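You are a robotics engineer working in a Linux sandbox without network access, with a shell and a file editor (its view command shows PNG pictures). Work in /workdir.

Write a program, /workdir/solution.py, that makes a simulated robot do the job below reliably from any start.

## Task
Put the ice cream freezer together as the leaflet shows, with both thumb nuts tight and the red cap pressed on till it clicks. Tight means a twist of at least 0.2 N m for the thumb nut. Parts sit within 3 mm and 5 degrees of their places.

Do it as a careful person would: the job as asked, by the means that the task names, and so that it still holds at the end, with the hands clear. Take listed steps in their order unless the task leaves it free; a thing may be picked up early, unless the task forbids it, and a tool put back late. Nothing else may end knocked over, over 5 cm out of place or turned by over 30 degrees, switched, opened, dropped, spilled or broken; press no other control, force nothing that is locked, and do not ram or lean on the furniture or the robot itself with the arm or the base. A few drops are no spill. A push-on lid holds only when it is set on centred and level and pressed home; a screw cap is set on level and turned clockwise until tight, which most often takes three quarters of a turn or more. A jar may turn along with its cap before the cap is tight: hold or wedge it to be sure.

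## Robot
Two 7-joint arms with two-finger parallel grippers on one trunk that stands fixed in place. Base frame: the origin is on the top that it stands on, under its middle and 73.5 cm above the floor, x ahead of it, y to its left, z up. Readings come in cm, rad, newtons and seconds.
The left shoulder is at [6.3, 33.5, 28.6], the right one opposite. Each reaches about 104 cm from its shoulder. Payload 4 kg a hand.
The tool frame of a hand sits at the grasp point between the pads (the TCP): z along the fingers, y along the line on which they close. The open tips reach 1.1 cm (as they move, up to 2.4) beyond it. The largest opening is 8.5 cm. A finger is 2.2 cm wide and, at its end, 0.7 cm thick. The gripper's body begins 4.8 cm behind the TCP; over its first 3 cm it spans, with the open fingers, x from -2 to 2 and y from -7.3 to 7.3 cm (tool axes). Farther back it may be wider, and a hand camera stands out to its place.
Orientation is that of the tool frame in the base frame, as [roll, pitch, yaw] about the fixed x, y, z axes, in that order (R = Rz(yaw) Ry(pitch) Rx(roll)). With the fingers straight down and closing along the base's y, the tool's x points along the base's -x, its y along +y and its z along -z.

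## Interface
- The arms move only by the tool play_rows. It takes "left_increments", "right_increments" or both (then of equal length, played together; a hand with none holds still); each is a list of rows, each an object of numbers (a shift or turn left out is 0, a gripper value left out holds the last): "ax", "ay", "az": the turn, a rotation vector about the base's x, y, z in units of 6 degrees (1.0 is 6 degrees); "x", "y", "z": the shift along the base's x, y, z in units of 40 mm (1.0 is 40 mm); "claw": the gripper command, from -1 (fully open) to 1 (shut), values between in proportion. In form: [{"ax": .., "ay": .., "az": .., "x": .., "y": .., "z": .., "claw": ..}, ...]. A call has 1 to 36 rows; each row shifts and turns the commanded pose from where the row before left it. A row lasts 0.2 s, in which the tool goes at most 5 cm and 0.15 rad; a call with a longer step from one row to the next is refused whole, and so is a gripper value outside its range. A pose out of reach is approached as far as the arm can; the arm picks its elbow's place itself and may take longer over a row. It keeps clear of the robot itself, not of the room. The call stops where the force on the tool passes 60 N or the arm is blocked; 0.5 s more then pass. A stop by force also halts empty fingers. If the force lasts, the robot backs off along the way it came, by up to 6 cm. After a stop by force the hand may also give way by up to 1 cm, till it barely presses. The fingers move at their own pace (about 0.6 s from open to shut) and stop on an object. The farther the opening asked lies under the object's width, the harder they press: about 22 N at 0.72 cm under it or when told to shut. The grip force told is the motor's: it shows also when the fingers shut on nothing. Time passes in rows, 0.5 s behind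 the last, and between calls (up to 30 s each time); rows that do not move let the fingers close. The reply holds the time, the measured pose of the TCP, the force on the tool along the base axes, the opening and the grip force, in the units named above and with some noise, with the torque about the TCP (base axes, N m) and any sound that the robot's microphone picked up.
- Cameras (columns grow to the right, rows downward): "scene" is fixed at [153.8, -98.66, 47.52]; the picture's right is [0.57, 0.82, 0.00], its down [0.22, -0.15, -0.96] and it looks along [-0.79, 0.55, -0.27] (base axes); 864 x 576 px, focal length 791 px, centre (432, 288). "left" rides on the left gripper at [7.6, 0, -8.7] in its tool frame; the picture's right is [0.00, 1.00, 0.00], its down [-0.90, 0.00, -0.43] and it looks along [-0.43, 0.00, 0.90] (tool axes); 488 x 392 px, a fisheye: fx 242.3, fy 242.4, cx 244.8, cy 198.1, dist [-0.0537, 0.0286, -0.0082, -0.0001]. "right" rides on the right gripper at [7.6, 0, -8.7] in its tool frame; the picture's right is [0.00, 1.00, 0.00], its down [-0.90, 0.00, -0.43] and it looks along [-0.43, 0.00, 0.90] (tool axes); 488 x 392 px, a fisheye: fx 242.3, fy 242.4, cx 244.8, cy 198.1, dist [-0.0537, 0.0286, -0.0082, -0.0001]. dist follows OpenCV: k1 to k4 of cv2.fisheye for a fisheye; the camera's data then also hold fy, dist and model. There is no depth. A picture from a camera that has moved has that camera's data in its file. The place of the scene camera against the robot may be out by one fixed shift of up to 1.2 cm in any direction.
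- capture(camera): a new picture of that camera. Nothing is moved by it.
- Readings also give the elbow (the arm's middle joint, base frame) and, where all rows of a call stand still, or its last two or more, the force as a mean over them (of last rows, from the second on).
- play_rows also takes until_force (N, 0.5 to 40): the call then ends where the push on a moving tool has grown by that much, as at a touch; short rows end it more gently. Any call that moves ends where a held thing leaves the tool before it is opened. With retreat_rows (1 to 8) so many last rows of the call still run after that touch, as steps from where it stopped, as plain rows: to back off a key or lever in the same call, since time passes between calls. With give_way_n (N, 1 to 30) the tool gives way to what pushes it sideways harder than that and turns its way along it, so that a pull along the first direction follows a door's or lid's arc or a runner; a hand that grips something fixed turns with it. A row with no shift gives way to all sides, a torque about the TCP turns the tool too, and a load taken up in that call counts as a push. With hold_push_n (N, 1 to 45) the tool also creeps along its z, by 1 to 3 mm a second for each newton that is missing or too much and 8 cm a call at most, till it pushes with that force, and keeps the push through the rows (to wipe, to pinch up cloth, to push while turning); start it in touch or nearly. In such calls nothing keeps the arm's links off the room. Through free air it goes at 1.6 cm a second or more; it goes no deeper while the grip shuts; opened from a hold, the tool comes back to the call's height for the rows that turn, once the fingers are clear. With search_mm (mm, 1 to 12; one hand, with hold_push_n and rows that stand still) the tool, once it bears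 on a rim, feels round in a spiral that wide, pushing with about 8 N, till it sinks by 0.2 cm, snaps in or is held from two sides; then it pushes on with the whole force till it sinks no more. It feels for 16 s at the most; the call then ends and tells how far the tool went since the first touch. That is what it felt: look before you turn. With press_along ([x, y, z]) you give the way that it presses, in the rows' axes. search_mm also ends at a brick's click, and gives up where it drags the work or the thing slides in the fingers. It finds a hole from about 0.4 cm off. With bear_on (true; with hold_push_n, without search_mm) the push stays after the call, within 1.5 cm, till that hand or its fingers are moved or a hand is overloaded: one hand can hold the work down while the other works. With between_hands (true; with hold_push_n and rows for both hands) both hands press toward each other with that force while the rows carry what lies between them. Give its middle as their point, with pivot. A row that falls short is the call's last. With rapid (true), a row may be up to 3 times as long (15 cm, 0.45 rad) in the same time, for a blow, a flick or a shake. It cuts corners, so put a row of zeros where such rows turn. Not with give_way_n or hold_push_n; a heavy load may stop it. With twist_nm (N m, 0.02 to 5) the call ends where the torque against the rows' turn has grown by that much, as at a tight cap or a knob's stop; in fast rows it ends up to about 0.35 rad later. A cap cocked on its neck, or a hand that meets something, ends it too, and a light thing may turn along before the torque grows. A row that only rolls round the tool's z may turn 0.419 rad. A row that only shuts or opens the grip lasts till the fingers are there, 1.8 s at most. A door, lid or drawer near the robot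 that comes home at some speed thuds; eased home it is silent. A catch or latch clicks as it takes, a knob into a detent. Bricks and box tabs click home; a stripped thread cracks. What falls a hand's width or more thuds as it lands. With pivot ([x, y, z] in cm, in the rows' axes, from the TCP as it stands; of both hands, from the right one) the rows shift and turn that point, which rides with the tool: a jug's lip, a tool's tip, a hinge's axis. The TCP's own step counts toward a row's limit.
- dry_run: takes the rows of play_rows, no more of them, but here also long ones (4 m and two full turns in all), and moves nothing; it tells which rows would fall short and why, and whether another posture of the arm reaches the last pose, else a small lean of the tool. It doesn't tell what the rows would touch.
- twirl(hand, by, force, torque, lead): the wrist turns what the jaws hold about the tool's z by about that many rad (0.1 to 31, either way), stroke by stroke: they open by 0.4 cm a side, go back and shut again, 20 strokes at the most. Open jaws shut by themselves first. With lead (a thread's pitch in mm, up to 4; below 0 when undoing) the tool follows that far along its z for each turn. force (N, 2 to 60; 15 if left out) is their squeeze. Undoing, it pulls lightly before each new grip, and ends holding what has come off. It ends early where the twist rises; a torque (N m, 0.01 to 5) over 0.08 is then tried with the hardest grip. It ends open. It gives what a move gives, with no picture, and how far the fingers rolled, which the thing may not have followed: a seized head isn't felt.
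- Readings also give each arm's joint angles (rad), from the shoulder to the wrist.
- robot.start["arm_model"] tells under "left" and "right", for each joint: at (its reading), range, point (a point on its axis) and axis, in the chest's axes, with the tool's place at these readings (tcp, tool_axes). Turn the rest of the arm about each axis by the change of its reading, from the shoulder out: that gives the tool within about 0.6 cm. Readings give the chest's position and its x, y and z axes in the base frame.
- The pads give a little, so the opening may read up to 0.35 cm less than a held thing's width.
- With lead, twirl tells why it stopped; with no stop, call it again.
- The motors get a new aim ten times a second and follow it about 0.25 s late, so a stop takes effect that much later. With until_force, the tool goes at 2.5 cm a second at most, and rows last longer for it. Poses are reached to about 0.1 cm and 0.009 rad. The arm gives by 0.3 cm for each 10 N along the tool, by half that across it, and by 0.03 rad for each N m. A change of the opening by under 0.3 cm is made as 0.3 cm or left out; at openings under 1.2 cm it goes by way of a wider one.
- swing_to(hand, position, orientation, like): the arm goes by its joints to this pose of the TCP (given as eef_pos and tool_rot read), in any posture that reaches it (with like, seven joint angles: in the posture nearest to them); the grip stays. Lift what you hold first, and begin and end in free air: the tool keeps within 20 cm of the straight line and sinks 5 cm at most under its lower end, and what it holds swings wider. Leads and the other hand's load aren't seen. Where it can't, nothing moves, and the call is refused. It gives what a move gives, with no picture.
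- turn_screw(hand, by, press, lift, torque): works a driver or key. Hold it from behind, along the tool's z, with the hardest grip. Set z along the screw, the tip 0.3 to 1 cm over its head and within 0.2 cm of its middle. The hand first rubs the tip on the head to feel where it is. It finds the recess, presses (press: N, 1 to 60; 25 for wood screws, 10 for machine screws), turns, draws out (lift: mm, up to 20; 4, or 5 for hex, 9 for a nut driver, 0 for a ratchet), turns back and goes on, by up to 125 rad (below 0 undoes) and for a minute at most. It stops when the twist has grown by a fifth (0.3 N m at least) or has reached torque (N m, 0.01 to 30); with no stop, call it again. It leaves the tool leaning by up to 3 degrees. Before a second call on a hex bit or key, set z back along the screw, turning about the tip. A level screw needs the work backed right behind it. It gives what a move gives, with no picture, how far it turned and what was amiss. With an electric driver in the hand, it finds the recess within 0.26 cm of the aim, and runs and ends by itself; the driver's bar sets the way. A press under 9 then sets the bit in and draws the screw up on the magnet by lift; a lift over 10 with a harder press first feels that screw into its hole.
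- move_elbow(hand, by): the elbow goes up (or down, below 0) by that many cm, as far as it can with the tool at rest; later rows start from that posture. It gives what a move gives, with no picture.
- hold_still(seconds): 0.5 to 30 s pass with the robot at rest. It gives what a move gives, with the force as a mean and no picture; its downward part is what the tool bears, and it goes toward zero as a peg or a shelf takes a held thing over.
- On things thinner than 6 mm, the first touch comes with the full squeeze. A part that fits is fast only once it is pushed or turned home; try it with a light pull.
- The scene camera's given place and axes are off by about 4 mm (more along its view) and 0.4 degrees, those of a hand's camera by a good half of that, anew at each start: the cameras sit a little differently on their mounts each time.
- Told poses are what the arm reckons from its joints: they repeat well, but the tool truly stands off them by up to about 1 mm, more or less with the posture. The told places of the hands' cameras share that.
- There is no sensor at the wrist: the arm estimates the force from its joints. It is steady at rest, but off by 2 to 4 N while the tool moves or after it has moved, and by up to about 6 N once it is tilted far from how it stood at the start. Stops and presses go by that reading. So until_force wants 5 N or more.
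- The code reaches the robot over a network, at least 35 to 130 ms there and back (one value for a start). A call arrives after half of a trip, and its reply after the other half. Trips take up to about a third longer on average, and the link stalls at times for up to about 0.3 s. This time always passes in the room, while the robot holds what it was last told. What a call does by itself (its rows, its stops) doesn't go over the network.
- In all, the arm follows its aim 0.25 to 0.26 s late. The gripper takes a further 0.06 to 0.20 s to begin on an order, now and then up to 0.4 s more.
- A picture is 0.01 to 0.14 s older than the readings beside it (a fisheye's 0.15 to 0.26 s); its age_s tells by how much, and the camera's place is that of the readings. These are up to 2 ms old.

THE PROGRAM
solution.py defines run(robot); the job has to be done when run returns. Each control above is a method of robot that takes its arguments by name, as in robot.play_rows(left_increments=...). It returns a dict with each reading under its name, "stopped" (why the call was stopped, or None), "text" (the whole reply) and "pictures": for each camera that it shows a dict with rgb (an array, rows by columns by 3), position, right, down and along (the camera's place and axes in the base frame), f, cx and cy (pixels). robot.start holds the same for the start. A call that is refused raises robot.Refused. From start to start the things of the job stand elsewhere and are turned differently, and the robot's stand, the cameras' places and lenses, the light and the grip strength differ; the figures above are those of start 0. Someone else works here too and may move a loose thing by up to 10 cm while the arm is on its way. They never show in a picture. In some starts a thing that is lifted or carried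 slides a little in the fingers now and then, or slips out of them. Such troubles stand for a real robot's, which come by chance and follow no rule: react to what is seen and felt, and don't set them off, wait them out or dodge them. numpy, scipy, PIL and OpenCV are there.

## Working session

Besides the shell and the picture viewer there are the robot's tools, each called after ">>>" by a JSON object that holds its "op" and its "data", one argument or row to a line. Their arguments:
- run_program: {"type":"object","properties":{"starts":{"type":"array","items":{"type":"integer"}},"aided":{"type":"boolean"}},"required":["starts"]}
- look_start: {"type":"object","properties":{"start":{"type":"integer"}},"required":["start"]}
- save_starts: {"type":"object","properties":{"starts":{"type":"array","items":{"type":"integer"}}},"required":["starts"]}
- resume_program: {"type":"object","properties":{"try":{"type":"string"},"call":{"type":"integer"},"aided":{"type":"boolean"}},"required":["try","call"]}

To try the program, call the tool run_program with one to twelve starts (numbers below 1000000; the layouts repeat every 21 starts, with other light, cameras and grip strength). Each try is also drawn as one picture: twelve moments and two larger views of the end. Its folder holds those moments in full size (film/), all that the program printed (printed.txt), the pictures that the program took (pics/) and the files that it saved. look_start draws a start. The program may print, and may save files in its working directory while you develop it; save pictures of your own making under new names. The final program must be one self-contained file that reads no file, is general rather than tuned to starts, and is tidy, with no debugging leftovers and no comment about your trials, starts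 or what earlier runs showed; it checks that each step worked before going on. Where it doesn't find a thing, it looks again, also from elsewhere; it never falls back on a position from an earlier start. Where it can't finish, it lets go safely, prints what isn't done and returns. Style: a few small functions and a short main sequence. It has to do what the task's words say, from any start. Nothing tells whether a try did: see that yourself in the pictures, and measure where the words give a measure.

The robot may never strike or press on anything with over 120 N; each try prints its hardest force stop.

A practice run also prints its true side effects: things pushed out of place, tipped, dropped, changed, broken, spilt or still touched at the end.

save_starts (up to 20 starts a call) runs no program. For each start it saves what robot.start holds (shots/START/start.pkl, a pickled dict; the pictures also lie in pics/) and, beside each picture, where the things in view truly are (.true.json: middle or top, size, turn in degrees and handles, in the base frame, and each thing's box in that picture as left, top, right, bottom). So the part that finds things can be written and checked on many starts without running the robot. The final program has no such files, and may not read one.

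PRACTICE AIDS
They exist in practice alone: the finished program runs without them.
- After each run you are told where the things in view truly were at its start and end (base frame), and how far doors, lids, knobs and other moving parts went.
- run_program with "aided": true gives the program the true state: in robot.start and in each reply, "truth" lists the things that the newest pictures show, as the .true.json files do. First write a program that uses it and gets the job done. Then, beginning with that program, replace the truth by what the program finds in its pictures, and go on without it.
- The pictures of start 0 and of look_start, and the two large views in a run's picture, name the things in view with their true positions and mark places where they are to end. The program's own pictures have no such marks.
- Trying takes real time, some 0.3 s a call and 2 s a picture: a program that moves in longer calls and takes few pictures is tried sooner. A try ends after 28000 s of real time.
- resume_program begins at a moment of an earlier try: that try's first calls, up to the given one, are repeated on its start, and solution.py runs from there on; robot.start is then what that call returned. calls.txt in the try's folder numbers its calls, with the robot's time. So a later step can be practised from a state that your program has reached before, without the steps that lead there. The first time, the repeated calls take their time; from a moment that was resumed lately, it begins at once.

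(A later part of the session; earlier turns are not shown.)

```bash
cd /workdir && sed -n 1,520p solution.py
```

```text
"""Assemble the ice cream freezer with the right arm and its hand camera.

Every part is found by its colours, measured by fitting its edges in several
pictures, stood upright if need be, and lowered into place by sight and touch.
Lengths are in cm, angles in rad, and poses are 4 x 4 matrices in the base frame.
"""
from copy import copy
from functools import cached_property, lru_cache
from itertools import islice, product

import cv2
import numpy as np
from scipy.linalg import block_diag
from scipy.spatial.transform import Rotation

X, Y, Z = np.eye(3)


class Trouble(Exception):
    """A step did not go as planned; the text says how."""


class Failure(Exception):
    """The job cannot be finished; the text says why."""


# ---------------------------------------------------------------- geometry

def unit(v):
    v = np.asarray(v, float)
    return v / np.maximum(np.linalg.norm(v, axis=-1, keepdims=True), 1e-12)


def pose(place=(0, 0, 0), axes=np.eye(3)):
    """One pose or a stack of poses from places and rotation matrices."""
    place = np.asarray(place, float)
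    T = np.zeros(np.broadcast_shapes(place.shape[:-1], axes.shape[:-2]) + (4, 4))
    T[..., :3, :3], T[..., :3, 3], T[..., 3, 3] = axes, place, 1
    return T


def turn(vector):
    """The pose that turns about the origin by a rotation vector."""
    return pose(axes=Rotation.from_rotvec(vector.reshape(-1, 3)).as_matrix().reshape(vector.shape + (3,)))


def nudge(step):
    """The pose for a shift and a rotation vector, given as six numbers."""
    return pose(step[..., :3]) @ turn(step[..., 3:])


def step_of(T):
    return np.concatenate([T[..., :3, 3], Rotation.from_matrix(T[..., :3, :3]).as_rotvec()], -1)


def step_change(T):
    """The matrix that carries a small nudge from the frame T into the frame that T is given in."""
    axes = T[:3, :3]
    return np.block([[axes, np.cross(T[:3, 3], axes, axis=0)], [np.zeros((3, 3)), axes]])


def inverse(T):
    return np.linalg.inv(T)


def apply(T, points):
    return points @ T[..., :3, :3].swapaxes(-1, -2) + T[..., None, :3, 3]


def tilt_of(T):
    return np.arccos(np.clip(T[..., 2, 2], -1, 1))


def yaw_of(T):
    return np.arctan2(T[..., 1, 0], T[..., 0, 0])


def level(T):
    """The pose turned upright by the shortest way."""
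    axis = unit(np.cross(T[:3, 2], Z) + 1e-9 * T[:3, 0])
    return pose(T[:3, 3], (turn(axis * tilt_of(T)) @ T)[:3, :3])


def line(start, end, count):
    """Poses along the straight way from one pose to another."""
    share = np.linspace(0, 1, count)[:, None]
    axes = (turn(share * step_of(end @ inverse(start))[3:]) @ start)[:, :3, :3]
    return pose(start[:3, 3] + share * (end - start)[:3, 3], axes)


def around(count, start=0.0):
    return start + 2 * np.pi * np.arange(count) / count


def cheapest(costs):
    """The indices of the finite costs, the lowest first."""
    order = np.argsort(costs, axis=None)[:np.isfinite(costs).sum()]
    return zip(*np.unravel_index(order, costs.shape))


def spread_out(points, count):
    """An order of points in which each of the first ones lies as far as can be from those before it."""
    first, gaps = [], np.full(len(points), np.inf)
    for _ in range(count):
        first.append(gaps.argmax())
        gaps = np.minimum(gaps, np.linalg.norm(points - points[first[-1]], axis=1))
    return np.concatenate([first, np.flatnonzero(gaps)])


# ---------------------------------------------------------------- shapes

SAMPLES = 150
SIDES = np.array([(np.sqrt(1 - z * z) * np.cos(2.4 * k), np.sqrt(1 - z * z) * np.sin(2.4 * k), z)
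                  for k, z in enumerate(np.linspace(-0.997, 0.997, 300))])


class Hull:
    """A convex body of one colour, spanned by level rings of corners."""

    def __init__(self, colour, rings):
        rings = np.array(rings, float)
        ends = np.broadcast_to(rings[[0, -1]].mean(1, keepdims=True), (2,) + rings.shape[1:])
        self.colour, self.grid = colour, np.concatenate([ends[:1], rings, ends[1:]])
        self.beside = np.roll(self.grid, -1, 1)
        self.normals = unit(np.cross(self.beside[1:] - self.grid[:-1], self.grid[1:] - self.beside[:-1]))
        planes = np.dstack([self.normals, -(self.normals * self.grid[1:]).sum(2)]).reshape(-1, 4)
        self.planes = np.unique(planes.round(5), axis=0)

    def distance(self, points):
        return (points @ self.planes[:, :3].T + self.planes[:, 3]).max(-1)

    def crossing(self, starts, ways):
        """Where rays enter and leave the body; they miss it if they leave first."""
        slope = ways @ self.planes[:, :3].T + 1e-9
        at = -(starts @ self.planes[:, :3].T + self.planes[:, 3]) / slope
        return np.where(slope < 0, at, 0).max(1), np.where(slope > 0, at, np.inf).min(1)

    def edges(self, facing=1):
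        """Each edge's two ends and the normals of its two faces; a bore's walls face inward."""
        normals = self.normals.copy()
        normals[1:-1] *= facing
        rims = self.grid[1:-1], self.beside[1:-1], normals[:-1], normals[1:]
        ribs = self.grid[1:-2], self.grid[2:-1], np.roll(normals, 1, 1)[1:-1], normals[1:-1]
        return np.concatenate([np.stack(kind, 2).reshape(-1, 4, 3) for kind in (rims, ribs)])

    def scatter(self, density, rng):
        """Points strewn evenly over the surface, and their normals."""
        a, b, c, d = self.grid[:-1], self.beside[:-1], self.beside[1:], self.grid[1:]
        corners = np.concatenate([np.stack(three, 2).reshape(-1, 3, 3) for three in ((a, b, c), (a, c, d))])
        area = np.linalg.norm(np.cross(*(corners[:, 1:] - corners[:, :1]).swapaxes(0, 1)), axis=1).cumsum() / 2
        chosen = np.searchsorted(area, np.arange(0.5, area[-1] * density) / density)
        points = np.einsum("nk,nkd->nd", rng.dirichlet([1, 1, 1], len(chosen)), corners[chosen])
        return points, np.tile(self.normals.reshape(-1, 3), (2, 1))[chosen]


def lathe(colour, profile, sides=32, x=0.0, start=0.0):
    """A round or many-sided hull from (radius, height) pairs."""
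    return Hull(colour, [[(x + r * np.cos(a), r * np.sin(a), z) for a in around(sides, start)] for r, z in profile])


def rod(colour, radius, bottom, top, **options):
    return lathe(colour, [(radius, bottom), (radius, top)], **options)


def box(colour, xs, ys, zs, lean=(0, 0)):
    """A box between pairs of bounds; lean shifts its top."""
    (x0, x1), (y0, y1) = sorted(xs), sorted(ys)
    ring = np.array([(x0, y0, 0), (x1, y0, 0), (x1, y1, 0), (x0, y1, 0)])
    return Hull(colour, [ring + (0, 0, zs[0]), ring + (*lean, zs[1])])


class Body:
    """Convex solids, each given as a Hull or as a pair of a Hull and its bore."""

    def __init__(self, *solids):
        self.solids = [solid if isinstance(solid, tuple) else (solid, None) for solid in solids]
        self.corners = np.concatenate([hull.grid[1:-1].reshape(-1, 3) for hull, _ in self.solids])
        self.middle = (self.corners.min(0) + self.corners.max(0)) / 2
        self.radius = np.linalg.norm(self.corners - self.middle, axis=1).max()

    def distance(self, points):
        """How far points lie outside the material, at least; below zero inside it."""
        return np.min([np.maximum(hull.distance(points), -bore.distance(points)) if bore else hull.distance(points)
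                       for hull, bore in self.solids], axis=0)

    def hides(self, points, eye):
        """Which points the body hides from an eye."""
        hidden = np.zeros(len(points), bool)
        for hull, bore in self.solids:
            enter, leave = hull.crossing(points, eye - points)
            hit = enter < np.minimum(leave, 1)
            if bore:
                free_from, free_to = bore.crossing(points, eye - points)
                hit &= (free_from > enter + 1e-4) | (free_to < np.minimum(leave, 1) - 1e-4)
            hidden |= hit
        return hidden


class Shape(Body):
    """A body with points along its edges and on its surface, to be matched with pictures."""

    def __init__(self, main_colour, *solids):
        super().__init__(*solids)
        self.main_colour = main_colour
        self._trace_edges(spacing=np.clip(self.radius / 35, 0.1, 0.6))
        self._cover_surface(density=np.clip(150 / self.radius ** 2, 0.3, 30))
        self.cloud = np.concatenate([self.skin, self.edge[self.sharp]])

    def _trace_edges(self, spacing):
        edges = np.concatenate([body.edges(facing) for hull, bore in self.solids
                                for body, facing in ((hull, 1), (bore, -1)) if body])
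        counts = np.ceil(np.linalg.norm(edges[:, 1] - edges[:, 0], axis=1) / spacing).astype(int)
        share = np.concatenate([(np.arange(n) + 0.5) / n for n in counts])[:, None]
        start, end, left, right = np.repeat(edges, counts, axis=0).swapaxes(0, 1)
        points = start + share * (end - start)
        bare = self.distance(points + 0.04 * unit(left + right)) > 0
        self.edge, self.tangent = points[bare], unit(end - start)[bare]
        self.faces = np.stack([left, right])[:, bare]
        self.sharp = (left * right).sum(1)[bare] < 0.8

    def _cover_surface(self, density):
        rng, rows = np.random.default_rng(0), []
        for hull, bore in self.solids:
            for body, facing in ((hull, 1), (bore, -1)) if bore else ((hull, 1),):
                points, normals = body.scatter(density, rng)
                rows.append(np.column_stack([points, facing * normals, np.full(len(points), body.colour)]))
        rows = rng.permutation(np.concatenate(rows))
        outside, inside = (self.distance(rows[:, :3] + side * rows[:, 3:6]) for side in (0.02, -0.02))
        rows = rows[(outside > 0) & (inside < 0)]
        rows = rows[spread_out(rows[:, :6] * [1, 1, 1, *[0.3] * 3], SAMPLES)]
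        self.skin, self.normal, self.colour = rows[:, :3], rows[:, 3:6], rows[:, 6].astype(int)
        self.area = len(rows) / density

    def near(self, point, radius):
        """The same shape with only its edges near a point."""
        part, kept = copy(self), np.linalg.norm(self.edge - point, axis=1) < radius
        part.edge, part.tangent, part.faces, part.sharp = self.edge[kept], self.tangent[kept], self.faces[:, kept], self.sharp[kept]
        return part

    @cached_property
    def seen(self):
        """How much of each of the first surface points shows toward each of the SIDES."""
        points, normals = self.skin[:SAMPLES], self.normal[:SAMPLES]
        return np.array([(normals * unit(eye - points)).sum(1).clip(0) * ~self.hides(points + 0.02 * normals, eye)
                         for eye in self.middle + (20 + self.radius) * SIDES])


class Thing:
    """A shape with a name and a pose; the pose is None while it has not been found."""

    def __init__(self, name, shape, place=None):
        self.name, self.shape, self.pose = name, shape, place

    @property
    def centre(self):
        return self.pose[:3] @ np.append(self.shape.middle, 1)

    def hides(self, points, eye):
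        local = apply(inverse(self.pose), np.vstack([points, eye]))
        aside = np.cross(unit(local[:-1] - local[-1]), self.shape.middle - local[-1])
        hidden = np.linalg.norm(aside, axis=1) < self.shape.radius
        hidden[hidden] = self.shape.hides(local[:-1][hidden], local[-1])
        return hidden


# ---------------------------------------------------------------- the parts and the robot

BLUE, WOOD, PINE, GREEN, RED, BRASS, CREAM, STEEL, TIN, WHITE, BROWN, BLACK = range(12)
BOTH = (1, -1)
BOARD_TOP, STUD_X, BRIDGE_FOOT = 1.2, 9.9, 15.2
HEXAGON = {"sides": 6, "start": np.pi / 2}


def paddle(half, top, across=False):
    """One open frame of the dasher, with its foot."""
    bars = [((-3.7, 3.7), (0, 0.8)), ((-half, half), (top - 0.63, top))]
    bars += [((side * half, side * (half - 0.96)), (0, top)) for side in BOTH]
    return [box(WHITE, *((span, (-0.34, 0.34))[::-1 if across else 1]), heights) for span, heights in bars]


def bridge_at(foot):
    hub, bar = (foot + 1, foot + 2.17), (foot, foot + 1)
    arms = [(box(GREEN, (0, side * 11.28), (-1.58, 1.58), bar), rod(BLACK, 0.44, *bar, x=side * STUD_X)) for side in BOTH]
    return [(rod(GREEN, 1.57, *hub), rod(BLACK, 0.58, *hub)), *arms]


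BOARD = Shape(BLUE, box(BLUE, (-36, 36), (-16.5, 16.5), (0, BOARD_TOP)))
TUB = Shape(PINE, (lathe(WOOD, [(7.6, 0), (8.6, 13.04)], 16), lathe(PINE, [(6.8, 1.4), (7.67, 13.04)], 16)),
            *[box(GREEN, (side * 8.48, side * 11.32), (-1.41, 1.41), (10.95, 15.1)) for side in BOTH],
            *[rod(STEEL, 0.41, 15.1, 17.52, sides=16, x=side * STUD_X) for side in BOTH])
CAN = Shape(TIN, (rod(TIN, 4.3, 0, 12.24), rod(BLACK, 3.98, 0.4, 12.24)))
DASHER = Shape(WHITE, *paddle(3.7, 10), *paddle(2.39, 7, across=True), rod(STEEL, 0.53, 0, 15.62, sides=16),
               rod(STEEL, 0.51, 15.62, 17.12, **HEXAGON), rod(STEEL, 0.36, 17.12, 18.16, sides=16))
LID = Shape(CREAM, (rod(CREAM, 4.77, 0, 1.12), rod(CREAM, 4.4, 0, 0.8)),
            (rod(CREAM, 1.36, 1.12, 2.3), rod(BLACK, 0.58, 1.12, 2.3)))
BRIDGE = Shape(GREEN, *bridge_at(0))
BRIDGED_TUB = Shape(PINE, *TUB.solids, *bridge_at(BRIDGE_FOOT))
NUT = Shape(BRASS, *[(rod(BRASS, radius, *heights), rod(BLACK, 0.385, *heights))
                     for radius, heights in ((0.82, (0, 0.52)), (1.39, (0.52, 1.47)))])
CRANK = Shape(GREEN, (rod(GREEN, 1.26, 0, 1.6, **HEXAGON), rod(BLACK, 0.52, 0, 1.6, **HEXAGON)),
              box(GREEN, (1.0, 7.1), (-0.64, 0.64), (0, 0.62)),
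              lathe(BROWN, [(0.54, 0.62), (0.97, 2.8), (1.16, 4.2), (1.08, 5.1), (0.69, 5.66)], 24, x=6.2))
CAP = Shape(RED, (lathe(RED, [(0.95, 0), (0.99, 1.37), (0.59, 1.8)]), rod(RED, 0.38, 0, 1.0)))

TABLE = np.array([(-15, -45, 0), (102, 2, 0)])
LEAFLET_SIDE = Body(box(WHITE, (35, 115), (-1, 45), (0, 28), lean=(0, 10)))
MAST = Shape(BLACK, box(BLACK, (-11, 8), (-4.5, 4.5), (0, 12)), box(BLACK, (-2.5, 2), (-2, 2), (10, 70), lean=(-11, 0)))
PEDESTAL = Shape(WHITE, rod(WHITE, 4.8, 0, 22, sides=16), rod(WHITE, 6.5, 22, 34, sides=16))
CAMERA = np.array([7.6, 0, -8.7])
FULL_OPENING = 8.5
MAKESHIFT = 3  # the cost from which a grasp only serves to bring a part to a better place
DOWN = turn(np.pi * Y)


def tip_reach(opening):
    """How far the finger tips stand beyond the TCP; they swing on an arc."""
    return min(np.sqrt(5.715 ** 2 - (opening / 2 - 0.49) ** 2) - 3.2, 2.44)


@lru_cache(None)
def gripper_body(opening):
    """The fingers and the palm in the tool frame."""
    inner, tip = opening / 2, tip_reach(opening)
    finger = [(1.1, (inner, inner + 0.7), (tip - 3.75, tip)), (1.1, (inner + 0.7, inner + 1.25), (tip - 4.4, tip - 0.6)),
              (1.9, (inner, max(inner + 3.3, 6.3)), (-10, tip - 4))]
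    return Body(*[box(BLACK, (-half, half), side * np.array(ys), zs) for half, ys, zs in finger for side in BOTH],
                box(BLACK, (-2, 2), (-4.2, 4.2), (-10, -4.8)))


@lru_cache(None)
def hand_body(opening):
    """The gripper with its camera and the wrist behind it."""
    return Body(*gripper_body(opening).solids, box(BLACK, (-5.6, 9.7), (-2, 2), (-12, -8.3)),
                box(BLACK, (3.5, 8.5), (-4.5, 4.5), (-17.5, -12)),
                rod(WHITE, 4.0, -17, -10, sides=8), rod(WHITE, 5.2, -36, -17, sides=8))


def pinch(width, height, bite, yaws, cost=0, x=0, asides=(0,), flat=False):
    """The grasps of one place on a part, from all sides: the tool's pose on the part, the width and a cost for each.

    The finger tips pass the place by the bite; less of it, or a hold off the pads' middle, costs more.
    A flat pinch, by the part's top and bottom, is the last resort: the hand cannot stand a part up with it.
    """
    yaw, aside, lean, less, off = np.transpose(list(product(yaws, asides, around(24), (0, 0.3, 0.6), (0, 0.6, -0.6))))[..., None]
    places = pose((x, 0, height)) @ turn(flat * np.pi / 2 * X) @ turn(yaw * Z) @ pose(aside * Y)
    tools = places @ turn(lean * Y) @ DOWN @ pose(off * X + (bite - less - tip_reach(width)) * Z)
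    return tools, np.full(len(tools), width), (cost + 4 * less + MAKESHIFT * (off != 0) + 4 * flat)[:, 0]


class Part(Thing):
    """A loose part. It is seated on a spot of a part or the tub, at a height over the tub's foot.

    One that slides down the dasher's shaft on its way there follows the shaft's tip down to a height over its seat.
    Within its slack over the seat there is nothing left that it could catch on.
    """

    def __init__(self, name, shape, spot, height, yaws, *pinches, guide=None, slack=0.35):
        super().__init__(name, shape)
        self.stages = ([guide] if guide else []) + [(spot, 0.0)]
        self.spot, self.height, self.yaws, self.slack = spot, height, yaws, slack
        self.mounted = self.done = False
        self.grasps, self.widths, self.costs = map(np.concatenate, zip(*pinches))

    def seats(self, tub):
        """The poses in which it is in its place."""
        return pose(self.spot.place + (tub.pose[2, 3] + self.height) * Z) @ turn((yaw_of(tub.pose) + self.yaws)[:, None] * Z)


class Spot:
    """A point on a thing, with the edges round it by which it is measured."""

    def __init__(self, thing, point, radius):
        self.thing, self.point, self.edges = thing, np.array([*point, 1]), thing.shape.near(point, radius)

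    @property
    def place(self):
        return self.thing.pose[:3] @ self.point * (X + Y)


def freezer():
    """The tub, and its parts in the leaflet's order."""
    tub, any_way, lengthwise, walls = Thing("tub", TUB), around(24), around(2), (4.15, -4.15)
    middle = Spot(tub, (0, 0, 13), 20)
    can = Part("can", CAN, middle, 1.4, any_way, pinch(0.4, 11, 1.4, around(12), asides=walls),
               pinch(0.4, 11.8, 0.8, around(12), MAKESHIFT, asides=walls), slack=3)
    mouth = Spot(can, (0, 0, 12), 5)
    dasher = Part("dasher", DASHER, mouth, 1.8, lengthwise, pinch(1.08, 13.2, 1.3, around(24)),
                  pinch(1.08, 11.7, 0.9, around(24), MAKESHIFT), slack=7)
    tip = Spot(dasher, (0, 0, 17), 2.5)
    lid = Part("lid", LID, mouth, 12.8, any_way, pinch(2.75, 1.8, 0.45, around(24)),
               pinch(0.37, 0.4, 0.15, around(12), MAKESHIFT, asides=(4.58, -4.58)), guide=(tip, 2.2))
    bridge = Part("bridge", BRIDGE, middle, BRIDGE_FOOT, lengthwise, pinch(3.2, 0.6, 0.3, lengthwise),
                  pinch(3.04, 1.65, 0.45, around(12), MAKESHIFT), pinch(2.17, 1.08, 1, lengthwise, MAKESHIFT, flat=True), guide=(tip, 3.0))
    nuts = [Part(f"{name} thumb nut", NUT, Spot(tub, (side * STUD_X, 0, 17), 4), 16.9, any_way, pinch(2.65, 1, 0.6, around(24)),
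                 pinch(1.47, 0.73, 0.8, lengthwise, MAKESHIFT, flat=True)) for name, side in zip(("first", "second"), BOTH)]
    crank = Part("crank", CRANK, tip, 17.4, lengthwise, pinch(2.52, 0.95, 0.6, lengthwise),
                 pinch(2.18, 1.2, 0.4, around(6, np.pi / 6), MAKESHIFT), pinch(2.2, 4.2, 0.7, around(12), MAKESHIFT, x=6.2),
                 pinch(1.6, 0.8, 0.9, lengthwise, MAKESHIFT, flat=True))
    cap = Part("red cap", CAP, tip, 19.2, any_way, pinch(2.0, 1, 0.55, around(24)),
               pinch(1.8, 0.9, 0.6, lengthwise, MAKESHIFT, flat=True))
    return tub, [can, dasher, lid, bridge, *nuts, crank, cap]
# ---------------------------------------------------------------- pictures

GOOD_FIT, FAIR_FIT = 0.56, 0.4
SHADES = {  # each colour as it runs from deep shade to glare, in RGB
    BLUE: [(35, 52, 75), (70, 100, 135), (91, 129, 168), (111, 154, 190), (160, 195, 225)],
    WOOD: [(70, 48, 28), (134, 96, 58), (165, 126, 78), (195, 158, 102), (222, 200, 165)],
    PINE: [(12, 3, 1), (50, 18, 4), (100, 52, 13), (141, 88, 35), (190, 135, 75)],
    GREEN: [(10, 29, 22), (30, 64, 46), (44, 90, 64), (67, 110, 88), (165, 190, 172)],
    RED: [(48, 7, 11), (92, 16, 18), (144, 26, 24), (175, 50, 48), (210, 125, 125)],
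    BRASS: [(150, 90, 10), (95, 55, 5), (37, 29, 6), (78, 57, 9), (125, 94, 20), (200, 168, 55), (255, 230, 95),
            (254, 252, 200), (255, 255, 255)],
    CREAM: [(110, 104, 72), (154, 143, 102), (192, 186, 140), (215, 209, 163), (245, 240, 204), (232, 218, 160),
            (205, 190, 130), (160, 143, 90)],
    STEEL: [(33, 41, 52), (50, 62, 78), (75, 84, 95), (110, 110, 112), (205, 205, 208)],
    TIN: [(3, 3, 3), (20, 21, 22), (26, 39, 54), (48, 66, 90), (71, 98, 130), (100, 118, 138), (170, 175, 182), (252, 252, 255),
          (160, 157, 152), (97, 97, 100), (92, 79, 69), (42, 50, 62)],
    WHITE: [(85, 85, 85), (120, 120, 120), (152, 152, 150), (185, 186, 185), (235, 235, 233)],
    BROWN: [(26, 10, 7), (52, 23, 12), (89, 44, 23), (123, 68, 45), (165, 118, 98)],
    BLACK: [(2, 2, 2), (8, 8, 7), (16, 17, 16), (30, 31, 29), (60, 60, 57)],
}


@lru_cache(None)
def colour_evidence():
    """For each RGB value (in steps of 8), how much it speaks for each colour against board and table: -1 to 1.

    One more row at the end stands for pixels that tell nothing.
    """
    rgb = 8.0 * np.indices((32, 32, 32)).reshape(3, -1).T + 3.5
    to_tints = np.array([[0.4, 0.4, 0.4], [0.7, 0, -0.7], [0.9, -1.8, 0.9]]).T
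    likeness = np.zeros((len(rgb), len(SHADES)))
    for colour, shades in SHADES.items():
        for shade in np.concatenate([np.linspace(a, b, 5) for a, b in zip(shades, shades[1:])]):
            spread = 5 + 0.06 * shade.mean()
            likeness[:, colour] += (1 + (((rgb - shade) @ to_tints / spread) ** 2).sum(1) / 6) ** -4.5 / spread ** 3
    ground = 2 * likeness[:, [BLUE, WOOD]].sum(1, keepdims=True) - 2 * likeness * np.isin(list(SHADES), (BLUE, WOOD)) + 2e-5
    return np.vstack([(likeness - ground) / (likeness + ground), np.zeros(len(SHADES))]).astype(np.float32)


def camera_pose(picture):
    axes = np.column_stack([picture["right"], picture["down"], picture["along"]])
    return pose(picture["position"], Rotation.from_matrix(axes).as_matrix())


class View:
    """One picture of the hand's fisheye camera. Its riders are the hand and what that held, as they stood."""

    def __init__(self, picture, riders, mount):
        self.told, self.riders, self.mount = camera_pose(picture), riders, mount
        self.focal, self.centre = np.array([picture["f"], picture["fy"]]), np.array([picture["cx"], picture["cy"]])
        self.lens = np.append(picture["dist"][::-1], 1)
        self.image = cv2.GaussianBlur(picture["rgb"].astype(np.float32), (0, 0), 0.7)

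    @property
    def camera(self):
        return self.told @ self.mount

    @property
    def eye(self):
        return self.camera[:3, 3]

    def from_hand(self):
        """The same view in the tool frame."""
        view, hand = copy(self), self.riders[0]
        view.told, view.riders = inverse(hand.pose) @ self.told, [Thing(hand.name, hand.shape, pose())]
        return view

    def pixels(self, local):
        aside = np.maximum(np.hypot(local[..., 0], local[..., 1]), 1e-9)
        angle = np.minimum(np.arctan2(aside, local[..., 2]), 1.4)
        return local[..., :2] * (angle * np.polyval(self.lens, angle ** 2) / aside)[..., None] * self.focal + self.centre

    def project(self, points, T=np.eye(4)):
        """The pixels of points that are given in the frame T."""
        return self.pixels(apply(inverse(self.camera) @ T, points))

    def shows(self, pixels):
        inside = (pixels > 4).all(-1) & (pixels < np.array(self.image.shape[1::-1]) - 5).all(-1)
        return inside & (np.linalg.norm((pixels - self.centre) / self.focal, axis=-1) < 1)

    def silhouette(self, things):
        mask = np.zeros(self.image.shape[:2], np.uint8)
        for thing in things:
            for hull, _ in thing.shape.solids:
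                ends = hull.edges()[:, :2]
                pixels = self.project(np.linspace(ends[:, 0], ends[:, 1], 5).reshape(-1, 3), thing.pose)
                if self.shows(pixels).any():
                    cv2.fillConvexPoly(mask, cv2.convexHull(np.int32(pixels.round())), 1)
        return cv2.dilate(mask, None) > 0

    def colour_codes(self, known):
        """Each pixel's row in colour_evidence, with the hand, the known things and the leaflet's paper blanked out."""
        codes = self.image.astype(int) // 8 @ [1024, 32, 1]
        paper = self.silhouette([Thing("leaflet", LEAFLET_SIDE, pose())]) & (colour_evidence()[codes, WHITE] > -0.5)
        unseen = ~self.shows(np.dstack(np.indices(codes.shape)[::-1])) | self.silhouette([*self.riders, *known])
        return np.where(paper | unseen, -1, codes)

    def nearest_edges(self, pixels, across, reach):
        """How far across from some pixels the picture has its edge, and how clear that is (0 to 1)."""
        steps, along = np.arange(-reach - 1, reach + 1.01, 0.5), across[:, ::-1] * [1, -1]
        strips = [(pixels + side * along)[:, None] + steps[:, None] * across[:, None] for side in (-1, 0, 1)]
        profile = np.mean([cv2.remap(self.image, strip.astype(np.float32), None, cv2.INTER_CUBIC) for strip in strips], 0)
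        slope = np.linalg.norm(profile[:, 2:] - profile[:, :-2], axis=2)
        before, here, after, steps = slope[:, :-2], slope[:, 1:-1], slope[:, 2:], steps[2:-2]
        merit = ((here >= before) & (here > after)) * np.sqrt(here) * np.exp(-(steps / reach) ** 2)
        best = np.arange(len(pixels)), merit.argmax(1)
        offsets = steps[best[1]] + 0.25 * (before - after)[best] / np.minimum((before - 2 * here + after)[best], -1e-6)
        return np.where(merit[best] > 0, offsets, reach), np.clip((here[best] - 3) / 12, 0, 1) * (merit[best] > 0)


def outline(shape, T, view, others):
    """Which edge points of a shape a view shows, and how much each counts: the contour most."""
    eye = apply(inverse(T), view.eye[None])[0]
    left, right = (shape.faces * unit(eye - shape.edge)).sum(2)
    chosen = np.flatnonzero((left * right < 0) | (shape.sharp & (np.minimum(left, right) > 0.15)))
    chosen = chosen[view.shows(view.project(shape.edge[chosen], T))]
    points = shape.edge[chosen] + 0.04 * unit(shape.faces[:, chosen].sum(0))
    hidden = shape.hides(points, eye)
    for other in (*view.riders, *others):
```

```bash
cd /workdir && sed -n 520,1020p solution.py
```

```text
    for other in (*view.riders, *others):
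        hidden |= other.hides(apply(T, points), view.eye)
    chosen = chosen[~hidden]
    return chosen, np.where((left * right)[chosen] < 0, 1, 0.3)


def edge_misfit(shape, T, view, chosen, reach):
    """The picture's edges against the shape's: offsets in pixels, clearness, and their change with a nudge of T."""
    points = shape.edge[chosen]
    pixels = view.project(points, T)
    slopes = np.stack([view.project(points + 0.01 * axis, T) - pixels for axis in np.eye(3)], 1) / 0.01
    across = unit(np.einsum("nk,nkd->nd", shape.tangent[chosen], slopes))[:, ::-1] * [1, -1]
    by_shift = np.einsum("nkd,nd->nk", slopes, across)
    return *view.nearest_edges(pixels, across, reach), np.hstack([by_shift, np.cross(points, by_shift)])


def refine(shape, T, views, others, doubt, reaches=(4, 3, 2, 1.5, 1.5), calibrate=False):
    """Fit a pose to the edges in some views, staying within its doubt.

    Returns the pose and the share of its outline that lies on edges. With calibrate, the camera's mount is fitted too.
    """
    doubts = block_diag(doubt, doubt_of((0.25, 0.25, 0.5), 0.004) * (1 if calibrate else 1e-4))
    stiffness = inverse(doubts @ doubts.T)
    start, share = T, 0.0
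    for count, reach in enumerate(reaches):
        if count % 2 == 0:
            outlines = [outline(shape, T, view, others) for view in views]
        gone = np.append(step_of(inverse(start) @ T), step_of(views[0].mount) * calibrate)
        matrix, pull, matched, total = stiffness.copy(), -stiffness @ gone, 0.0, 20.0
        for view, (chosen, counts) in zip(views, outlines):
            if len(chosen):
                offsets, clearness, slopes = edge_misfit(shape, T, view, chosen, reach)
                slopes = np.hstack([slopes, -slopes @ step_change(inverse(T) @ view.camera)])
                weights = 2 * counts * clearness / (1 + (3 * offsets / reach) ** 2) ** 2
                matrix, pull = matrix + slopes.T * weights @ slopes, pull + slopes.T * weights @ offsets
                matched, total = matched + counts * clearness @ np.exp(-offsets ** 2), total + counts.sum()
        step, share = np.linalg.solve(matrix, pull), matched / total
        T = T @ nudge(step[:6])
        if calibrate:
            views[0].mount[:] = views[0].mount @ nudge(step[6:])
    return T, share


def refit(shape, T, views, others, doubt, tries=20, enough=GOOD_FIT):
    """Like refine, but a fit that is not good enough is tried again from other starts, up to three times its doubt away."""
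    best = refine(shape, T, views, others, doubt)
    for step in np.random.default_rng(0).uniform(-1, 1, (tries, 6)) * np.linspace(1.5, 3, tries)[:, None]:
        if best[1] < enough:
            best = max(best, refine(shape, T @ nudge(doubt @ step), views, others, doubt, (8, 6, 4, 3, 2, 1.5, 1.5)),
                       key=lambda fit: fit[1] - 0.002 * np.sum(np.linalg.solve(doubt, step_of(inverse(T) @ fit[0])) ** 2))
    return best


def doubt_of(shift, spin, frame=np.eye(4)):
    """How unsure a pose is, as a matrix: by some cm along and some rad about the axes of a frame that is given in it."""
    return step_change(frame) * np.maximum([*np.broadcast_to(shift, 3), *np.broadcast_to(spin, 3)], 1e-3)


# ---------------------------------------------------------------- finding a shape in pictures

STANDING, LYING, TUMBLED = np.array([(0, 0, 1), (0.5, 1, 0.5), (1, 1, 1)])  # ways to lie: how freely a shape turns about its axes


class Search:
    """Looks for a shape between two corners in some views: by its colours first, then by its edges.

    Between corners that are above the table, it may lie in or on the known things.
    """

    def __init__(self, shape, low, high, views, known, board):
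        self.shape, self.low, self.high = shape, np.array(low, float), np.array(high, float)
        self.views, self.known, self.board, self.aloft = views, known, board, self.low[2] > 0
        self.codes = [view.colour_codes([thing for thing in known if thing.shape is shape or not self.aloft]) for view in views]
        self.rng = np.random.default_rng(len(views))

    def evidence(self, points, poses, colours):
        """For each view, how well its pixels agree with the colours of points, and how near these are."""
        for view, codes in zip(self.views, self.codes):
            local = apply(inverse(view.camera) @ poses, points)
            column, row = np.moveaxis((view.pixels(local) + 0.5).astype(int), -1, 0)
            found = codes[row.clip(0, len(codes) - 1), column.clip(0, codes.shape[1] - 1)]
            yield colour_evidence()[found, colours], 900 / np.einsum("...k,...k", local, local).clip(100)

    def votes(self, points):
        """How many views show the shape's main colour at points, less those that do not."""
        return sum(agreement for agreement, _ in self.evidence(points, pose(), self.shape.main_colour))

    def coverage(self, poses, count=SAMPLES):
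        """How much of the pictures the shape at each pose covers: with the right colours less the wrong, and in all."""
        shape, right, whole = self.shape, 0, 1e-6
        centres = apply(poses, shape.middle[None])[:, 0]
        for view, (agreement, nearness) in zip(self.views, self.evidence(shape.skin[:count], poses, shape.colour[:count])):
            side = (np.einsum("nk,nkd->nd", view.eye - centres, poses[:, :3, :3]) @ SIDES.T).argmax(1)
            sizes = nearness * shape.seen[side, :count]
            right = right + (sizes * np.maximum(agreement, 0.4 * agreement)).mean(1)
            whole = whole + (sizes * (agreement != 0)).mean(1)
        return right - np.linalg.norm(centres - centres.clip(self.low, self.high), axis=1), whole

    def settle(self, poses, aloft):
        """The poses, set down on the board or the table; a share of them may stay aloft."""
        corners = apply(poses, self.shape.corners[::1 + len(self.shape.corners) // 70])
        lift = (ground_height(self.board, corners) - corners[..., 2]).max(-1)
        return pose(np.where(self.rng.random(lift.shape) < aloft + self.aloft, lift.clip(0), lift)[..., None] * Z) @ poses

    def seeds(self, way):
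        """Poses strewn over the places that show the shape's main colour."""
        shape, rng, count = self.shape, self.rng, 3000 if way is TUMBLED else 1500
        points = rng.uniform(self.low, self.high, (int(np.clip(30 * np.prod(self.high - self.low) / shape.area, 1e4, 1e5)), 3))
        odds = self.votes(points).clip(0.03, 3) ** 4
        spots = rng.choice(points, count, p=odds / odds.sum())
        turns = turn(rng.uniform(0, 7, (count, 1)) * Z) @ turn(np.pi / 2 * (way is LYING) * X)
        if way is TUMBLED:
            turns = pose(axes=Rotation.random(count, rng).as_matrix())
        poses = pose(spots) @ turns @ pose(-rng.choice(shape.skin[shape.colour == shape.main_colour], count))
        return self.settle(poses, 0.3 * (way is TUMBLED))

    def shaken(self, poses, scale, way):
        """Each pose changed at random about the shape's middle."""
        shape, size = self.shape, poses.shape[:-2] + (6,)
        steps = self.rng.normal(size=size) * self.rng.random(size) ** 2 * scale * [*[shape.radius ** 0.7] * 3, *way]
        return self.settle(poses @ pose(shape.middle) @ nudge(steps) @ pose(-shape.middle), 0.4 * (way is TUMBLED))

    def improve(self, poses, scale, way):
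        """For each pose, the best of some random changes to it, and its merit."""
        changed = self.shaken(np.repeat(poses[:, None], 24, 1), scale, way)
        changed[:, 0] = poses
        merits = self.coverage(changed.reshape(-1, 4, 4))[0].reshape(-1, 24)
        return changed[np.arange(len(poses)), merits.argmax(1)], merits.max(1)

    def candidates(self, way):
        """Some unlike poses in one way to lie that agree well with the colours."""
        poses, count = self.seeds(way), 6 if way is TUMBLED else 4
        merits = self.coverage(poses, SAMPLES // 3)[0]
        for keep, scale in zip((60, 60, 40, 30, 24, 24, 24, 20, 20, 20), np.geomspace(0.9, 0.12, 10)):
            poses, merits = self.improve(poses[np.argsort(-merits)[:keep]], scale, way)
        poses = poses[np.argsort(-merits)[:3 * count]]
        return poses[spread_out(apply(poses, self.shape.radius * np.array([0 * Z, Z])).reshape(-1, 6), count)[:count]]

    def fit(self, T, loose):
        """A pose fitted to the edges, after its quality (0 to 1), which also weighs its colours and whether there is room for it."""
        radius = self.shape.radius
        doubt = doubt_of(0.3 * radius ** 0.5 * np.array([1, 1, loose]), 0.3 * np.array([loose, loose, 1]))
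        T, share = refine(self.shape, T, self.views, self.known, doubt, np.geomspace(3.5 + 0.6 * min(radius, 20), 1.5, 6))
        right, whole = self.coverage(T[None])
        skin = apply(T, self.shape.skin[:SAMPLES])
        gaps = [thing.shape.distance(apply(inverse(thing.pose), skin)) for thing in (self.board, *self.known)]
        sunk = np.mean(np.min([skin[:, 2], *gaps], 0) < -0.3)
        return share * np.clip(0.5 + right[0] / whole[0], 0, 1) * max(1 - 2 * sunk, 0) * (1 - 0.02 * tilt_of(T)), T

    def best(self, loose, patience):
        """The likeliest pose after its quality; a poor one is shaken and fitted again. What is loose may lie any way up."""
        shape, ways = self.shape, (STANDING, LYING, TUMBLED) if loose else (STANDING,)
        fits = [self.fit(T, loose) for way in ways for T in self.candidates(way)]
        flip = pose(shape.middle) @ turn(np.pi * X) @ pose(-shape.middle)
        fits += [self.fit(T @ flip, loose) for _, T in fits if loose]
        for _ in range(patience):
            fits.sort(key=lambda fit: -fit[0])
            if fits[0][0] < GOOD_FIT:
                fits.append(self.fit(self.shaken(fits[int(4 * self.rng.random() ** 2)][1], 3 / shape.radius ** 0.85, ways[-1]), loose))
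        return max(fits, key=lambda fit: fit[0])


def find_board(views, known):
    """The pose of the board, from its blue as seen from above, and how well it fits."""
    grid = np.dstack(np.meshgrid(*(np.arange(low, high, 0.5) for low, high in TABLE.T[:2]), BOARD_TOP))
    blue = cv2.morphologyEx(np.uint8(Search(BOARD, *TABLE, views, known, None).votes(grid) > 0.5), cv2.MORPH_OPEN, np.ones((5, 5)))
    centre, size, angle = cv2.minAreaRect(np.float32(grid[blue > 0, :2]))
    T = pose([*centre, 0]) @ turn(np.radians(angle + 90 * (size[0] < size[1])) * Z)
    return refine(BOARD, T, views, known, doubt_of(X + Y, 0.1 * Z), np.geomspace(14, 2, 8))


def within_rim(board, points):
    """How far points lie within the board's rim, as seen from above."""
    return (BOARD.corners.max(0) - np.abs(apply(inverse(board.pose), points)))[..., :2].min(-1)


def ground_height(board, points):
    """The height of the board or the bare table under points."""
    return 0 * points[..., 2] if board.pose is None else BOARD_TOP * (within_rim(board, points) > 0)


# ---------------------------------------------------------------- the arm

UPPER_ARM, FOREARM, HAND_LENGTH = 42.08, 31.43, 30.95
JOINT_MARGIN = np.array([0.1, 0.1, 0.1, 0.06, 0.1, 0.08, 0.2])


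def rows_between(start, goal, stride):
    """The rows of a straight move, each at most a stride long."""
    shift, spin = (goal - start)[:3, 3], step_of(goal @ inverse(start))[3:]
    count = int(max(np.linalg.norm(shift) / stride, np.linalg.norm(spin) / 0.1)) + 1
    values = np.concatenate([shift / 4, np.degrees(spin) / 6]) / count
    return [dict(zip(("x", "y", "z", "ax", "ay", "az"), values.tolist()))] * count


class Arm:
    """One arm: its readings, its kinematics and its plain moves."""

    def __init__(self, robot, side):
        self.robot, self.side, self.reply, self.sounds = robot, side, robot.start, []
        model = robot.start["arm_model"][side]
        chest = pose(robot.start["chest position"], np.transpose(robot.start["chest axes"]))
        self.zero, self.limits = np.array(model["at"]), np.array(model["range"])
        self.pivots, self.axes = apply(chest, np.array(model["point"])), unit(model["axis"]) @ chest[:3, :3].T
        self.home = chest @ pose(model["tcp"], Rotation.from_matrix(np.transpose(model["tool_axes"])).as_matrix())
        self.shoulder = np.append(self.pivots[0, :2], self.pivots[1, 2])

    def read(self, name):
        return np.array(self.reply[f"{self.side}_{name}"], float)

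    @property
    def tool(self):
        return pose(self.read("eef_pos"), Rotation.from_euler("xyz", self.read("tool_rot")).as_matrix())

    @property
    def opening(self):
        return float(self.read("grip_width"))

    def tool_at(self, joints):
        T = np.eye(4)
        for pivot, axis, angle in zip(self.pivots, self.axes, (joints - self.zero).T):
            T = T @ pose(pivot) @ turn(np.multiply.outer(angle, axis)) @ pose(-pivot)
        return T @ self.home

    def posture(self, tools):
        """The joint angles, with the elbow up, that reach tool poses."""
        x, y, z = np.moveaxis(tools[..., :3, 3] - HAND_LENGTH * tools[..., :3, 2] - self.shoulder, -1, 0)
        out, pan = np.hypot(x, y), np.arctan2(y, x)
        elbow = np.arccos(np.clip((out ** 2 + z ** 2 - UPPER_ARM ** 2 - FOREARM ** 2) / (2 * UPPER_ARM * FOREARM), -1, 1))
        lift = np.arctan2(out, z) - np.arctan2(FOREARM * np.sin(elbow), UPPER_ARM + FOREARM * np.cos(elbow))
        M = turn(-np.multiply.outer(lift + elbow, Y)) @ turn(-np.multiply.outer(pan, Z)) @ tools
        side = np.where(M[..., 0, 2] < -0.5 * np.abs(M[..., 1, 2]), -1, 1)
        roll = -np.arctan2(side * M[..., 1, 2], side * M[..., 0, 2])
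        spin = np.arctan2(side * M[..., 2, 1], side * M[..., 2, 0])
        return np.stack([pan, lift, 0 * pan, elbow, roll, side * tilt_of(M), spin], -1)

    def keeps_posture(self, path):
        """Whether the joints stay near those postures along a straight move, in which they move as little as they can."""
        postures = self.posture(path)
        joints = self.read("joint angles") if np.allclose(path[0], self.tool) else postures[0]
        leeway = max(0.8, np.abs(joints - postures[0]).max() + 0.3)
        for tool, posture in zip(path[1:], postures[1:]):
            nudged = self.tool_at(joints + 1e-4 * np.eye(8, 7, -1))
            steps = step_of(inverse(nudged[0]) @ np.array([*nudged[1:], tool]))
            joints = joints + 1e-4 * np.linalg.pinv(steps[:7].T) @ steps[7]
            if np.abs(joints - posture).max() > leeway or (joints != joints.clip(*self.limits.T)).any():
                return False
        return True

    def strain(self, tools):
        """How awkward tool poses are for the arm: 0 at ease, infinite out of reach."""
        joints = self.posture(tools)
        room = np.minimum(joints - self.limits[:, 0], self.limits[:, 1] - joints) - JOINT_MARGIN
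        room[..., 3] = np.minimum(room[..., 3], joints[..., 3] - 0.3)
        locked_wrist = np.exp(-(joints[..., 5] / 0.3) ** 2)
        cost = np.exp(-np.abs(room) / 0.2).sum(-1) + 2 * locked_wrist + joints ** 2 @ [0.3, 0, 0, 0, 0.1, 0, 0.04]
        return np.where((room > 0).all(-1), cost, np.inf)

    def within_reach(self, tool):
        """The pose, leaned about the finger tips no more than the arm needs to get there."""
        tips, axis = tool @ pose(2 * Z), unit(np.cross(tool[:3, 3] - self.shoulder, Z))
        tools = pose(tips[:3, 3]) @ turn(np.outer(np.arange(0, 0.25, 0.005), axis)) @ pose(-tips[:3, 3]) @ tool
        return tools[np.isfinite(self.strain(tools)).argmax()]

    def call(self, control, **arguments):
        """Use one of the robot's controls; returns why it was stopped, or an empty text."""
        try:
            self.reply = getattr(self.robot, control)(**arguments)
        except self.robot.Refused as refusal:
            raise Trouble(f"{control} was refused: {refusal}") from refusal
        self.sounds += [row for row in self.reply["text"].splitlines() if "heard" in row]
        return self.reply["stopped"] or ""

    def play(self, rows, **options):
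        for first in range(0, len(rows), 36):
            stopped = self.call("play_rows", **{f"{self.side}_increments": rows[first:first + 36]}, **options)
            if stopped:
                return stopped
        return ""

    def move(self, *goals, stride=3.0, **options):
        """Go straight from pose to pose; returns why the arm was stopped, if it was."""
        return self.play([row for leg in zip((self.tool, *goals), goals) for row in rows_between(*leg, stride)], **options)

    def settle(self, goal):
        """Go to a near pose and make up for what the arm falls short of it."""
        for _ in range(4):
            error = np.abs(step_of(inverse(self.tool) @ goal))
            if error[:3].max() > 0.02 or error[3:].max() > 0.002:
                self.move(goal, stride=1.0)

    def shift(self, by, **options):
        return self.move(pose(by) @ self.tool, **options)

    def swing(self, joints):
        """Go to a posture by the joints, or, where the robot will not, in rows along the same way."""
        way = self.tool_at(np.linspace(self.read("joint angles"), joints, 20)[1:])
        try:
            return self.call("swing_to", hand=self.side, position=way[-1, :3, 3].tolist(), like=joints.tolist(),
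                             orientation=Rotation.from_matrix(way[-1, :3, :3]).as_euler("xyz").tolist())
        except Trouble:
            return self.move(*way)

    def raise_elbow(self):
        """Bring the elbow back up if it has swung aside."""
        return self.call("move_elbow", hand=self.side, by=40) if abs(self.read("joint angles")[2]) > 0.25 else ""

    def grip(self, opening):
        self.play([{"claw": float(np.clip(1 - 2 * opening / FULL_OPENING, -1, 1))}])


# ---------------------------------------------------------------- moving among the things

GUARD_N, CLEARANCE, LEAST_CLEARANCE = 12.0, 2.5, 1.3


class Obstacles:
    """The table and the things on it, as they stand at one moment."""

    def __init__(self, board, things):
        cloud = np.concatenate([apply(thing.pose, thing.shape.cloud) for thing in (board, *things) if thing.pose is not None])
        self.cloud = cloud[np.unique((cloud / 0.4).round().astype(int) @ [1 << 20, 1 << 10, 1], return_index=True)[1]]
        self.to_board = None if board.pose is None else inverse(board.pose)

    def gap(self, body, T):
        """How far a body at a pose keeps from all of it, up to 5 cm."""
        corners, near = apply(T, body.corners), apply(inverse(T), self.cloud)
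        near = near[((near > body.corners.min(0) - 5) & (near < body.corners.max(0) + 5)).all(1)]
        gaps = [corners[:, 2], body.distance(near), LEAFLET_SIDE.distance(corners)]
        if self.to_board is not None:
            gaps.append(BOARD.distance(apply(self.to_board, corners)))
        return np.concatenate(gaps).min(initial=5)


class Mover:
    """Moves the arm so that the hand and what it holds keep clear of all that is known."""

    def __init__(self, arm, board, things):
        self.arm, self.board, self.things = arm, board, things
        self.fixed = [Thing("mast", MAST, pose()), Thing("pedestal", PEDESTAL, pose(arm.shoulder * [1, 1, 0]))]
        self.held, self.in_hand, self.clearance = None, None, CLEARANCE

    def standing(self, *others):
        """The things with a known place, but for the held one and those given."""
        return [thing for thing in self.things if thing.pose is not None and thing not in (self.held, *others)]

    def obstacles(self, *ignored):
        return Obstacles(self.board, self.standing(*ignored) + self.fixed)

    def hand(self, opening=None):
        return hand_body(round(4 * (self.arm.opening if opening is None else opening)) / 4)

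    def load(self):
        """The hand and what it holds, each with its pose in the tool frame."""
        return [(self.hand(), pose())] + ([(self.held.shape, self.in_hand)] if self.held else [])

    def headroom(self, tools):
        """How far the hand and its load stay above the tallest thing."""
        tallest = max([20] + [apply(thing.pose, thing.shape.corners)[:, 2].max() for thing in self.standing()])
        return np.min([apply(tools @ mount, body.corners)[..., 2].min(-1) for body, mount in self.load()], 0) - tallest

    def gaps(self, tool, obstacles):
        """How clear the hand and its load are at a pose, up to the clearance that is wanted."""
        return np.array([min(self.clearance, obstacles.gap(body, tool @ mount)) for body, mount in self.load()])

    def is_free(self, path, obstacles):
        """Whether the hand and its load keep clear along a path, or as clear as at its ends; its goal must not be cramped."""
        least = np.minimum(self.gaps(path[0], obstacles), self.gaps(path[-1], obstacles).clip(0.7)) - 0.2
        return all((self.gaps(tool, obstacles) > least).all() for tool in path[:0:-1])

    def is_straight(self, start, goal, obstacles):
        """Whether the arm can go straight from one pose to another."""
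        path = line(start, goal, 3 + len(rows_between(start, goal, 2.0)))
        in_reach = np.isfinite(self.arm.strain(path))
        stays_in_reach = in_reach[-1] and (in_reach[1:] >= in_reach[:-1]).all()
        return stays_in_reach and self.arm.keeps_posture(path) and self.is_free(path, obstacles)

    def exposure(self, tools):
        """How far the load is, at tool poses, out of the board's middle, where it would be safe if it fell."""
        if not self.held:
            return 0
        return np.maximum(14 - within_rim(self.board, apply(tools @ self.in_hand, self.held.shape.middle[None])[..., 0, :]), 0)

    def way_up(self, tool, headroom, obstacles, steps=4):
        """The stops of a way from a pose to one above everything, or None."""
        rise = headroom - self.headroom(tool)
        if rise < 0.2 or steps == 0:
            return [tool] if rise < 0.2 else None
        asides = [0 * Z] + [far * turn(a * Z)[:3, 0] for far in (4, 9, 16, 25) for a in around(8)]
        shifts = np.array([up * Z + aside for up in (rise, rise / 2, 1) for aside in asides])
        stops, least = pose(shifts) @ tool, self.gaps(tool, obstacles) - 0.2
        for k, in cheapest(self.arm.strain(stops) + self.exposure(stops) + 0.15 * np.hypot(*shifts.T[:2]) - shifts[:, 2]):
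            if (self.gaps(stops[k], obstacles) > least).all() and self.is_straight(tool, stops[k], obstacles):
                rest = self.way_up(stops[k], headroom, obstacles, steps - 1)
                return rest and [tool, *rest]
        return None

    def swings(self, begin, end, obstacles):
        """Postures that lead from one to another above everything, with the arm folded if need be."""
        pans = self.arm.posture(self.arm.tool_at(begin))[0], end[0]
        folds = [[np.array([pan, -0.3, 0, 1.6, 0, 1.84, spin]) for pan in pans]
                 for spin in ((begin[6] + end[6]) / 2, 0, 1.5, -1.5, 2.7, -2.7)]
        for stops in ([begin, *detour, end] for detour in [[], *folds]):
            path = self.arm.tool_at(np.concatenate([np.linspace(a, b, 20) for a, b in zip(stops, stops[1:])]))
            if self.headroom(path).min() > 2 and self.is_free(path, obstacles):
                return stops[1:]
        return None

    def low_route(self, goal):
        """The legs of a way to a pose that is straight or rises only a little; or None."""
        start, obstacles = self.arm.tool, self.obstacles()
        for stops in ([goal], *([pose(rise * Z) @ start, pose(rise * Z) @ goal, goal] for rise in (4, 9))):
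            if all(self.is_straight(*leg, obstacles) for leg in zip([start, *stops], stops)):
                return stops
        return None

    def route(self, goal):
        """The legs of a way to a pose, or None. A far one leads up, over and down; a load is swung only if it has to be."""
        start, joints, obstacles = self.arm.tool, self.arm.read("joint angles"), self.obstacles()
        if (self.held or np.abs(self.arm.posture(goal) - joints).max() < 1) and (legs := self.low_route(goal)):
            return legs
        for headroom in (3, 8):
            up, down = (self.way_up(tool, headroom, obstacles) for tool in (start, goal))
            if up and down and self.held and self.is_straight(up[-1], down[-1], obstacles):
                return [*up[1:], *down[::-1]]
            if up and down and self.swings(self.arm.posture(up[-1]) if up[1:] else joints, self.arm.posture(down[-1]), obstacles):
                return [*up[1:], self.arm.posture(down[-1]), *down[-2::-1]]
        return None

    def check(self, stopped):
        if self.held and self.arm.opening < 0.15 or "left the tool" in stopped:
            if self.held:
                self.held.pose = pose((self.arm.tool @ self.in_hand)[:3, 3] * (X + Y) + BOARD_TOP * Z)
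            self.held = None
            raise Trouble("it slipped out of the fingers")
        if stopped:
            raise Trouble(f"the arm was stopped: {stopped}")

    def glide(self, goal):
        """A straight move, gentle with a load; down among the things it is slow and ends at any touch."""
        way = (goal - self.arm.tool)[:3, 3]
        careful = way[2] < -0.3 * np.linalg.norm(way) and self.headroom(goal) < 2
        self.check(self.arm.move(goal, stride=1.0 if self.held else 2.0, **({"until_force": GUARD_N} if careful else {})))

    def some_way(self, legs):
        """The legs of a way if there is one; if not, the next plans may pass things more closely."""
        if legs is None:
            self.clearance = max(self.clearance - 0.4, LEAST_CLEARANCE)
            raise Trouble("there is no free way for the arm")
        return legs

    def follow(self, legs):
        """Go straight to each leg that is a pose, and swing to each that is a posture."""
        for leg in self.some_way(legs):
            if leg.ndim == 1:
                for joints in self.some_way(self.swings(self.arm.read("joint angles"), leg, self.obstacles())):
                    self.check(self.arm.swing(joints))
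            else:
                self.glide(leg)
                self.check(self.arm.raise_elbow())

    def travel(self, goal):
        self.follow(self.route(goal))

    def viewpoints(self, target, distance, eyes, spin):
        """Tool poses that aim the camera at a point, the best first."""
        leans = [0 * Z] + [lean * turn(a * Z)[:3, 0] for lean in (0.35, 0.7) for a in around(6)]
        axes = np.array([turn(lean) @ turn(yaw * Z) @ DOWN for lean in leans for yaw in around(8)])[:, None, None, :3, :3]
        gazes = unit(list(product((0, -0.2, -0.45), (-0.4, 0, 0.4), [1])))[:, None]
        ranges = distance * np.array([1, 1.3, 1.7])
        sights = (axes @ gazes[..., None])[..., 0]
        tools = pose(target - ranges[:, None] * sights - axes @ CAMERA, axes)
        joints = self.arm.posture(tools)
        cost = (self.arm.strain(tools) + tilt_of(tools @ DOWN) + 3 * ranges / distance + np.abs(gazes[..., 1])
                + 8 * np.maximum(sights[..., 2] + 0.75, 0) + 0.7 * np.abs(joints - self.arm.read("joint angles")).max(-1))
        for eye in eyes:
            cost = cost + 4 * np.exp(8 * (sights @ unit(target - eye) - 1))
        if spin is not None:
            cost = cost + 3 * np.abs(joints[..., 6] - spin)
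        return tools.reshape(-1, 4, 4)[np.argsort(cost, axis=None)[:np.isfinite(cost).sum()]]

    def face(self, target, distance, eyes, subject=None, spin=None):
        """Go where the camera sees a point, and not from the places it was seen from before."""
        tools, obstacles = self.viewpoints(target, distance, eyes, spin), self.obstacles()
        if subject is None:
            tools = tools[self.headroom(tools) > 3]
        others = self.standing(subject) + self.fixed if subject else []
        usable = (tool for screens in (others, []) for tool in tools if obstacles.gap(self.hand(), tool) > 3.5
                  and not any(screen.hides(target[None], apply(tool, CAMERA[None])).any() for screen in screens))
        self.follow(next(filter(None, map(self.route, islice(usable, 20))), None))


# ---------------------------------------------------------------- looking about

OVERVIEW_LINES = (-22, -30, -14)


class Scout:
    """Takes pictures with the hand's camera and keeps the poses of all things up to date."""

    def __init__(self, mover, tub):
```

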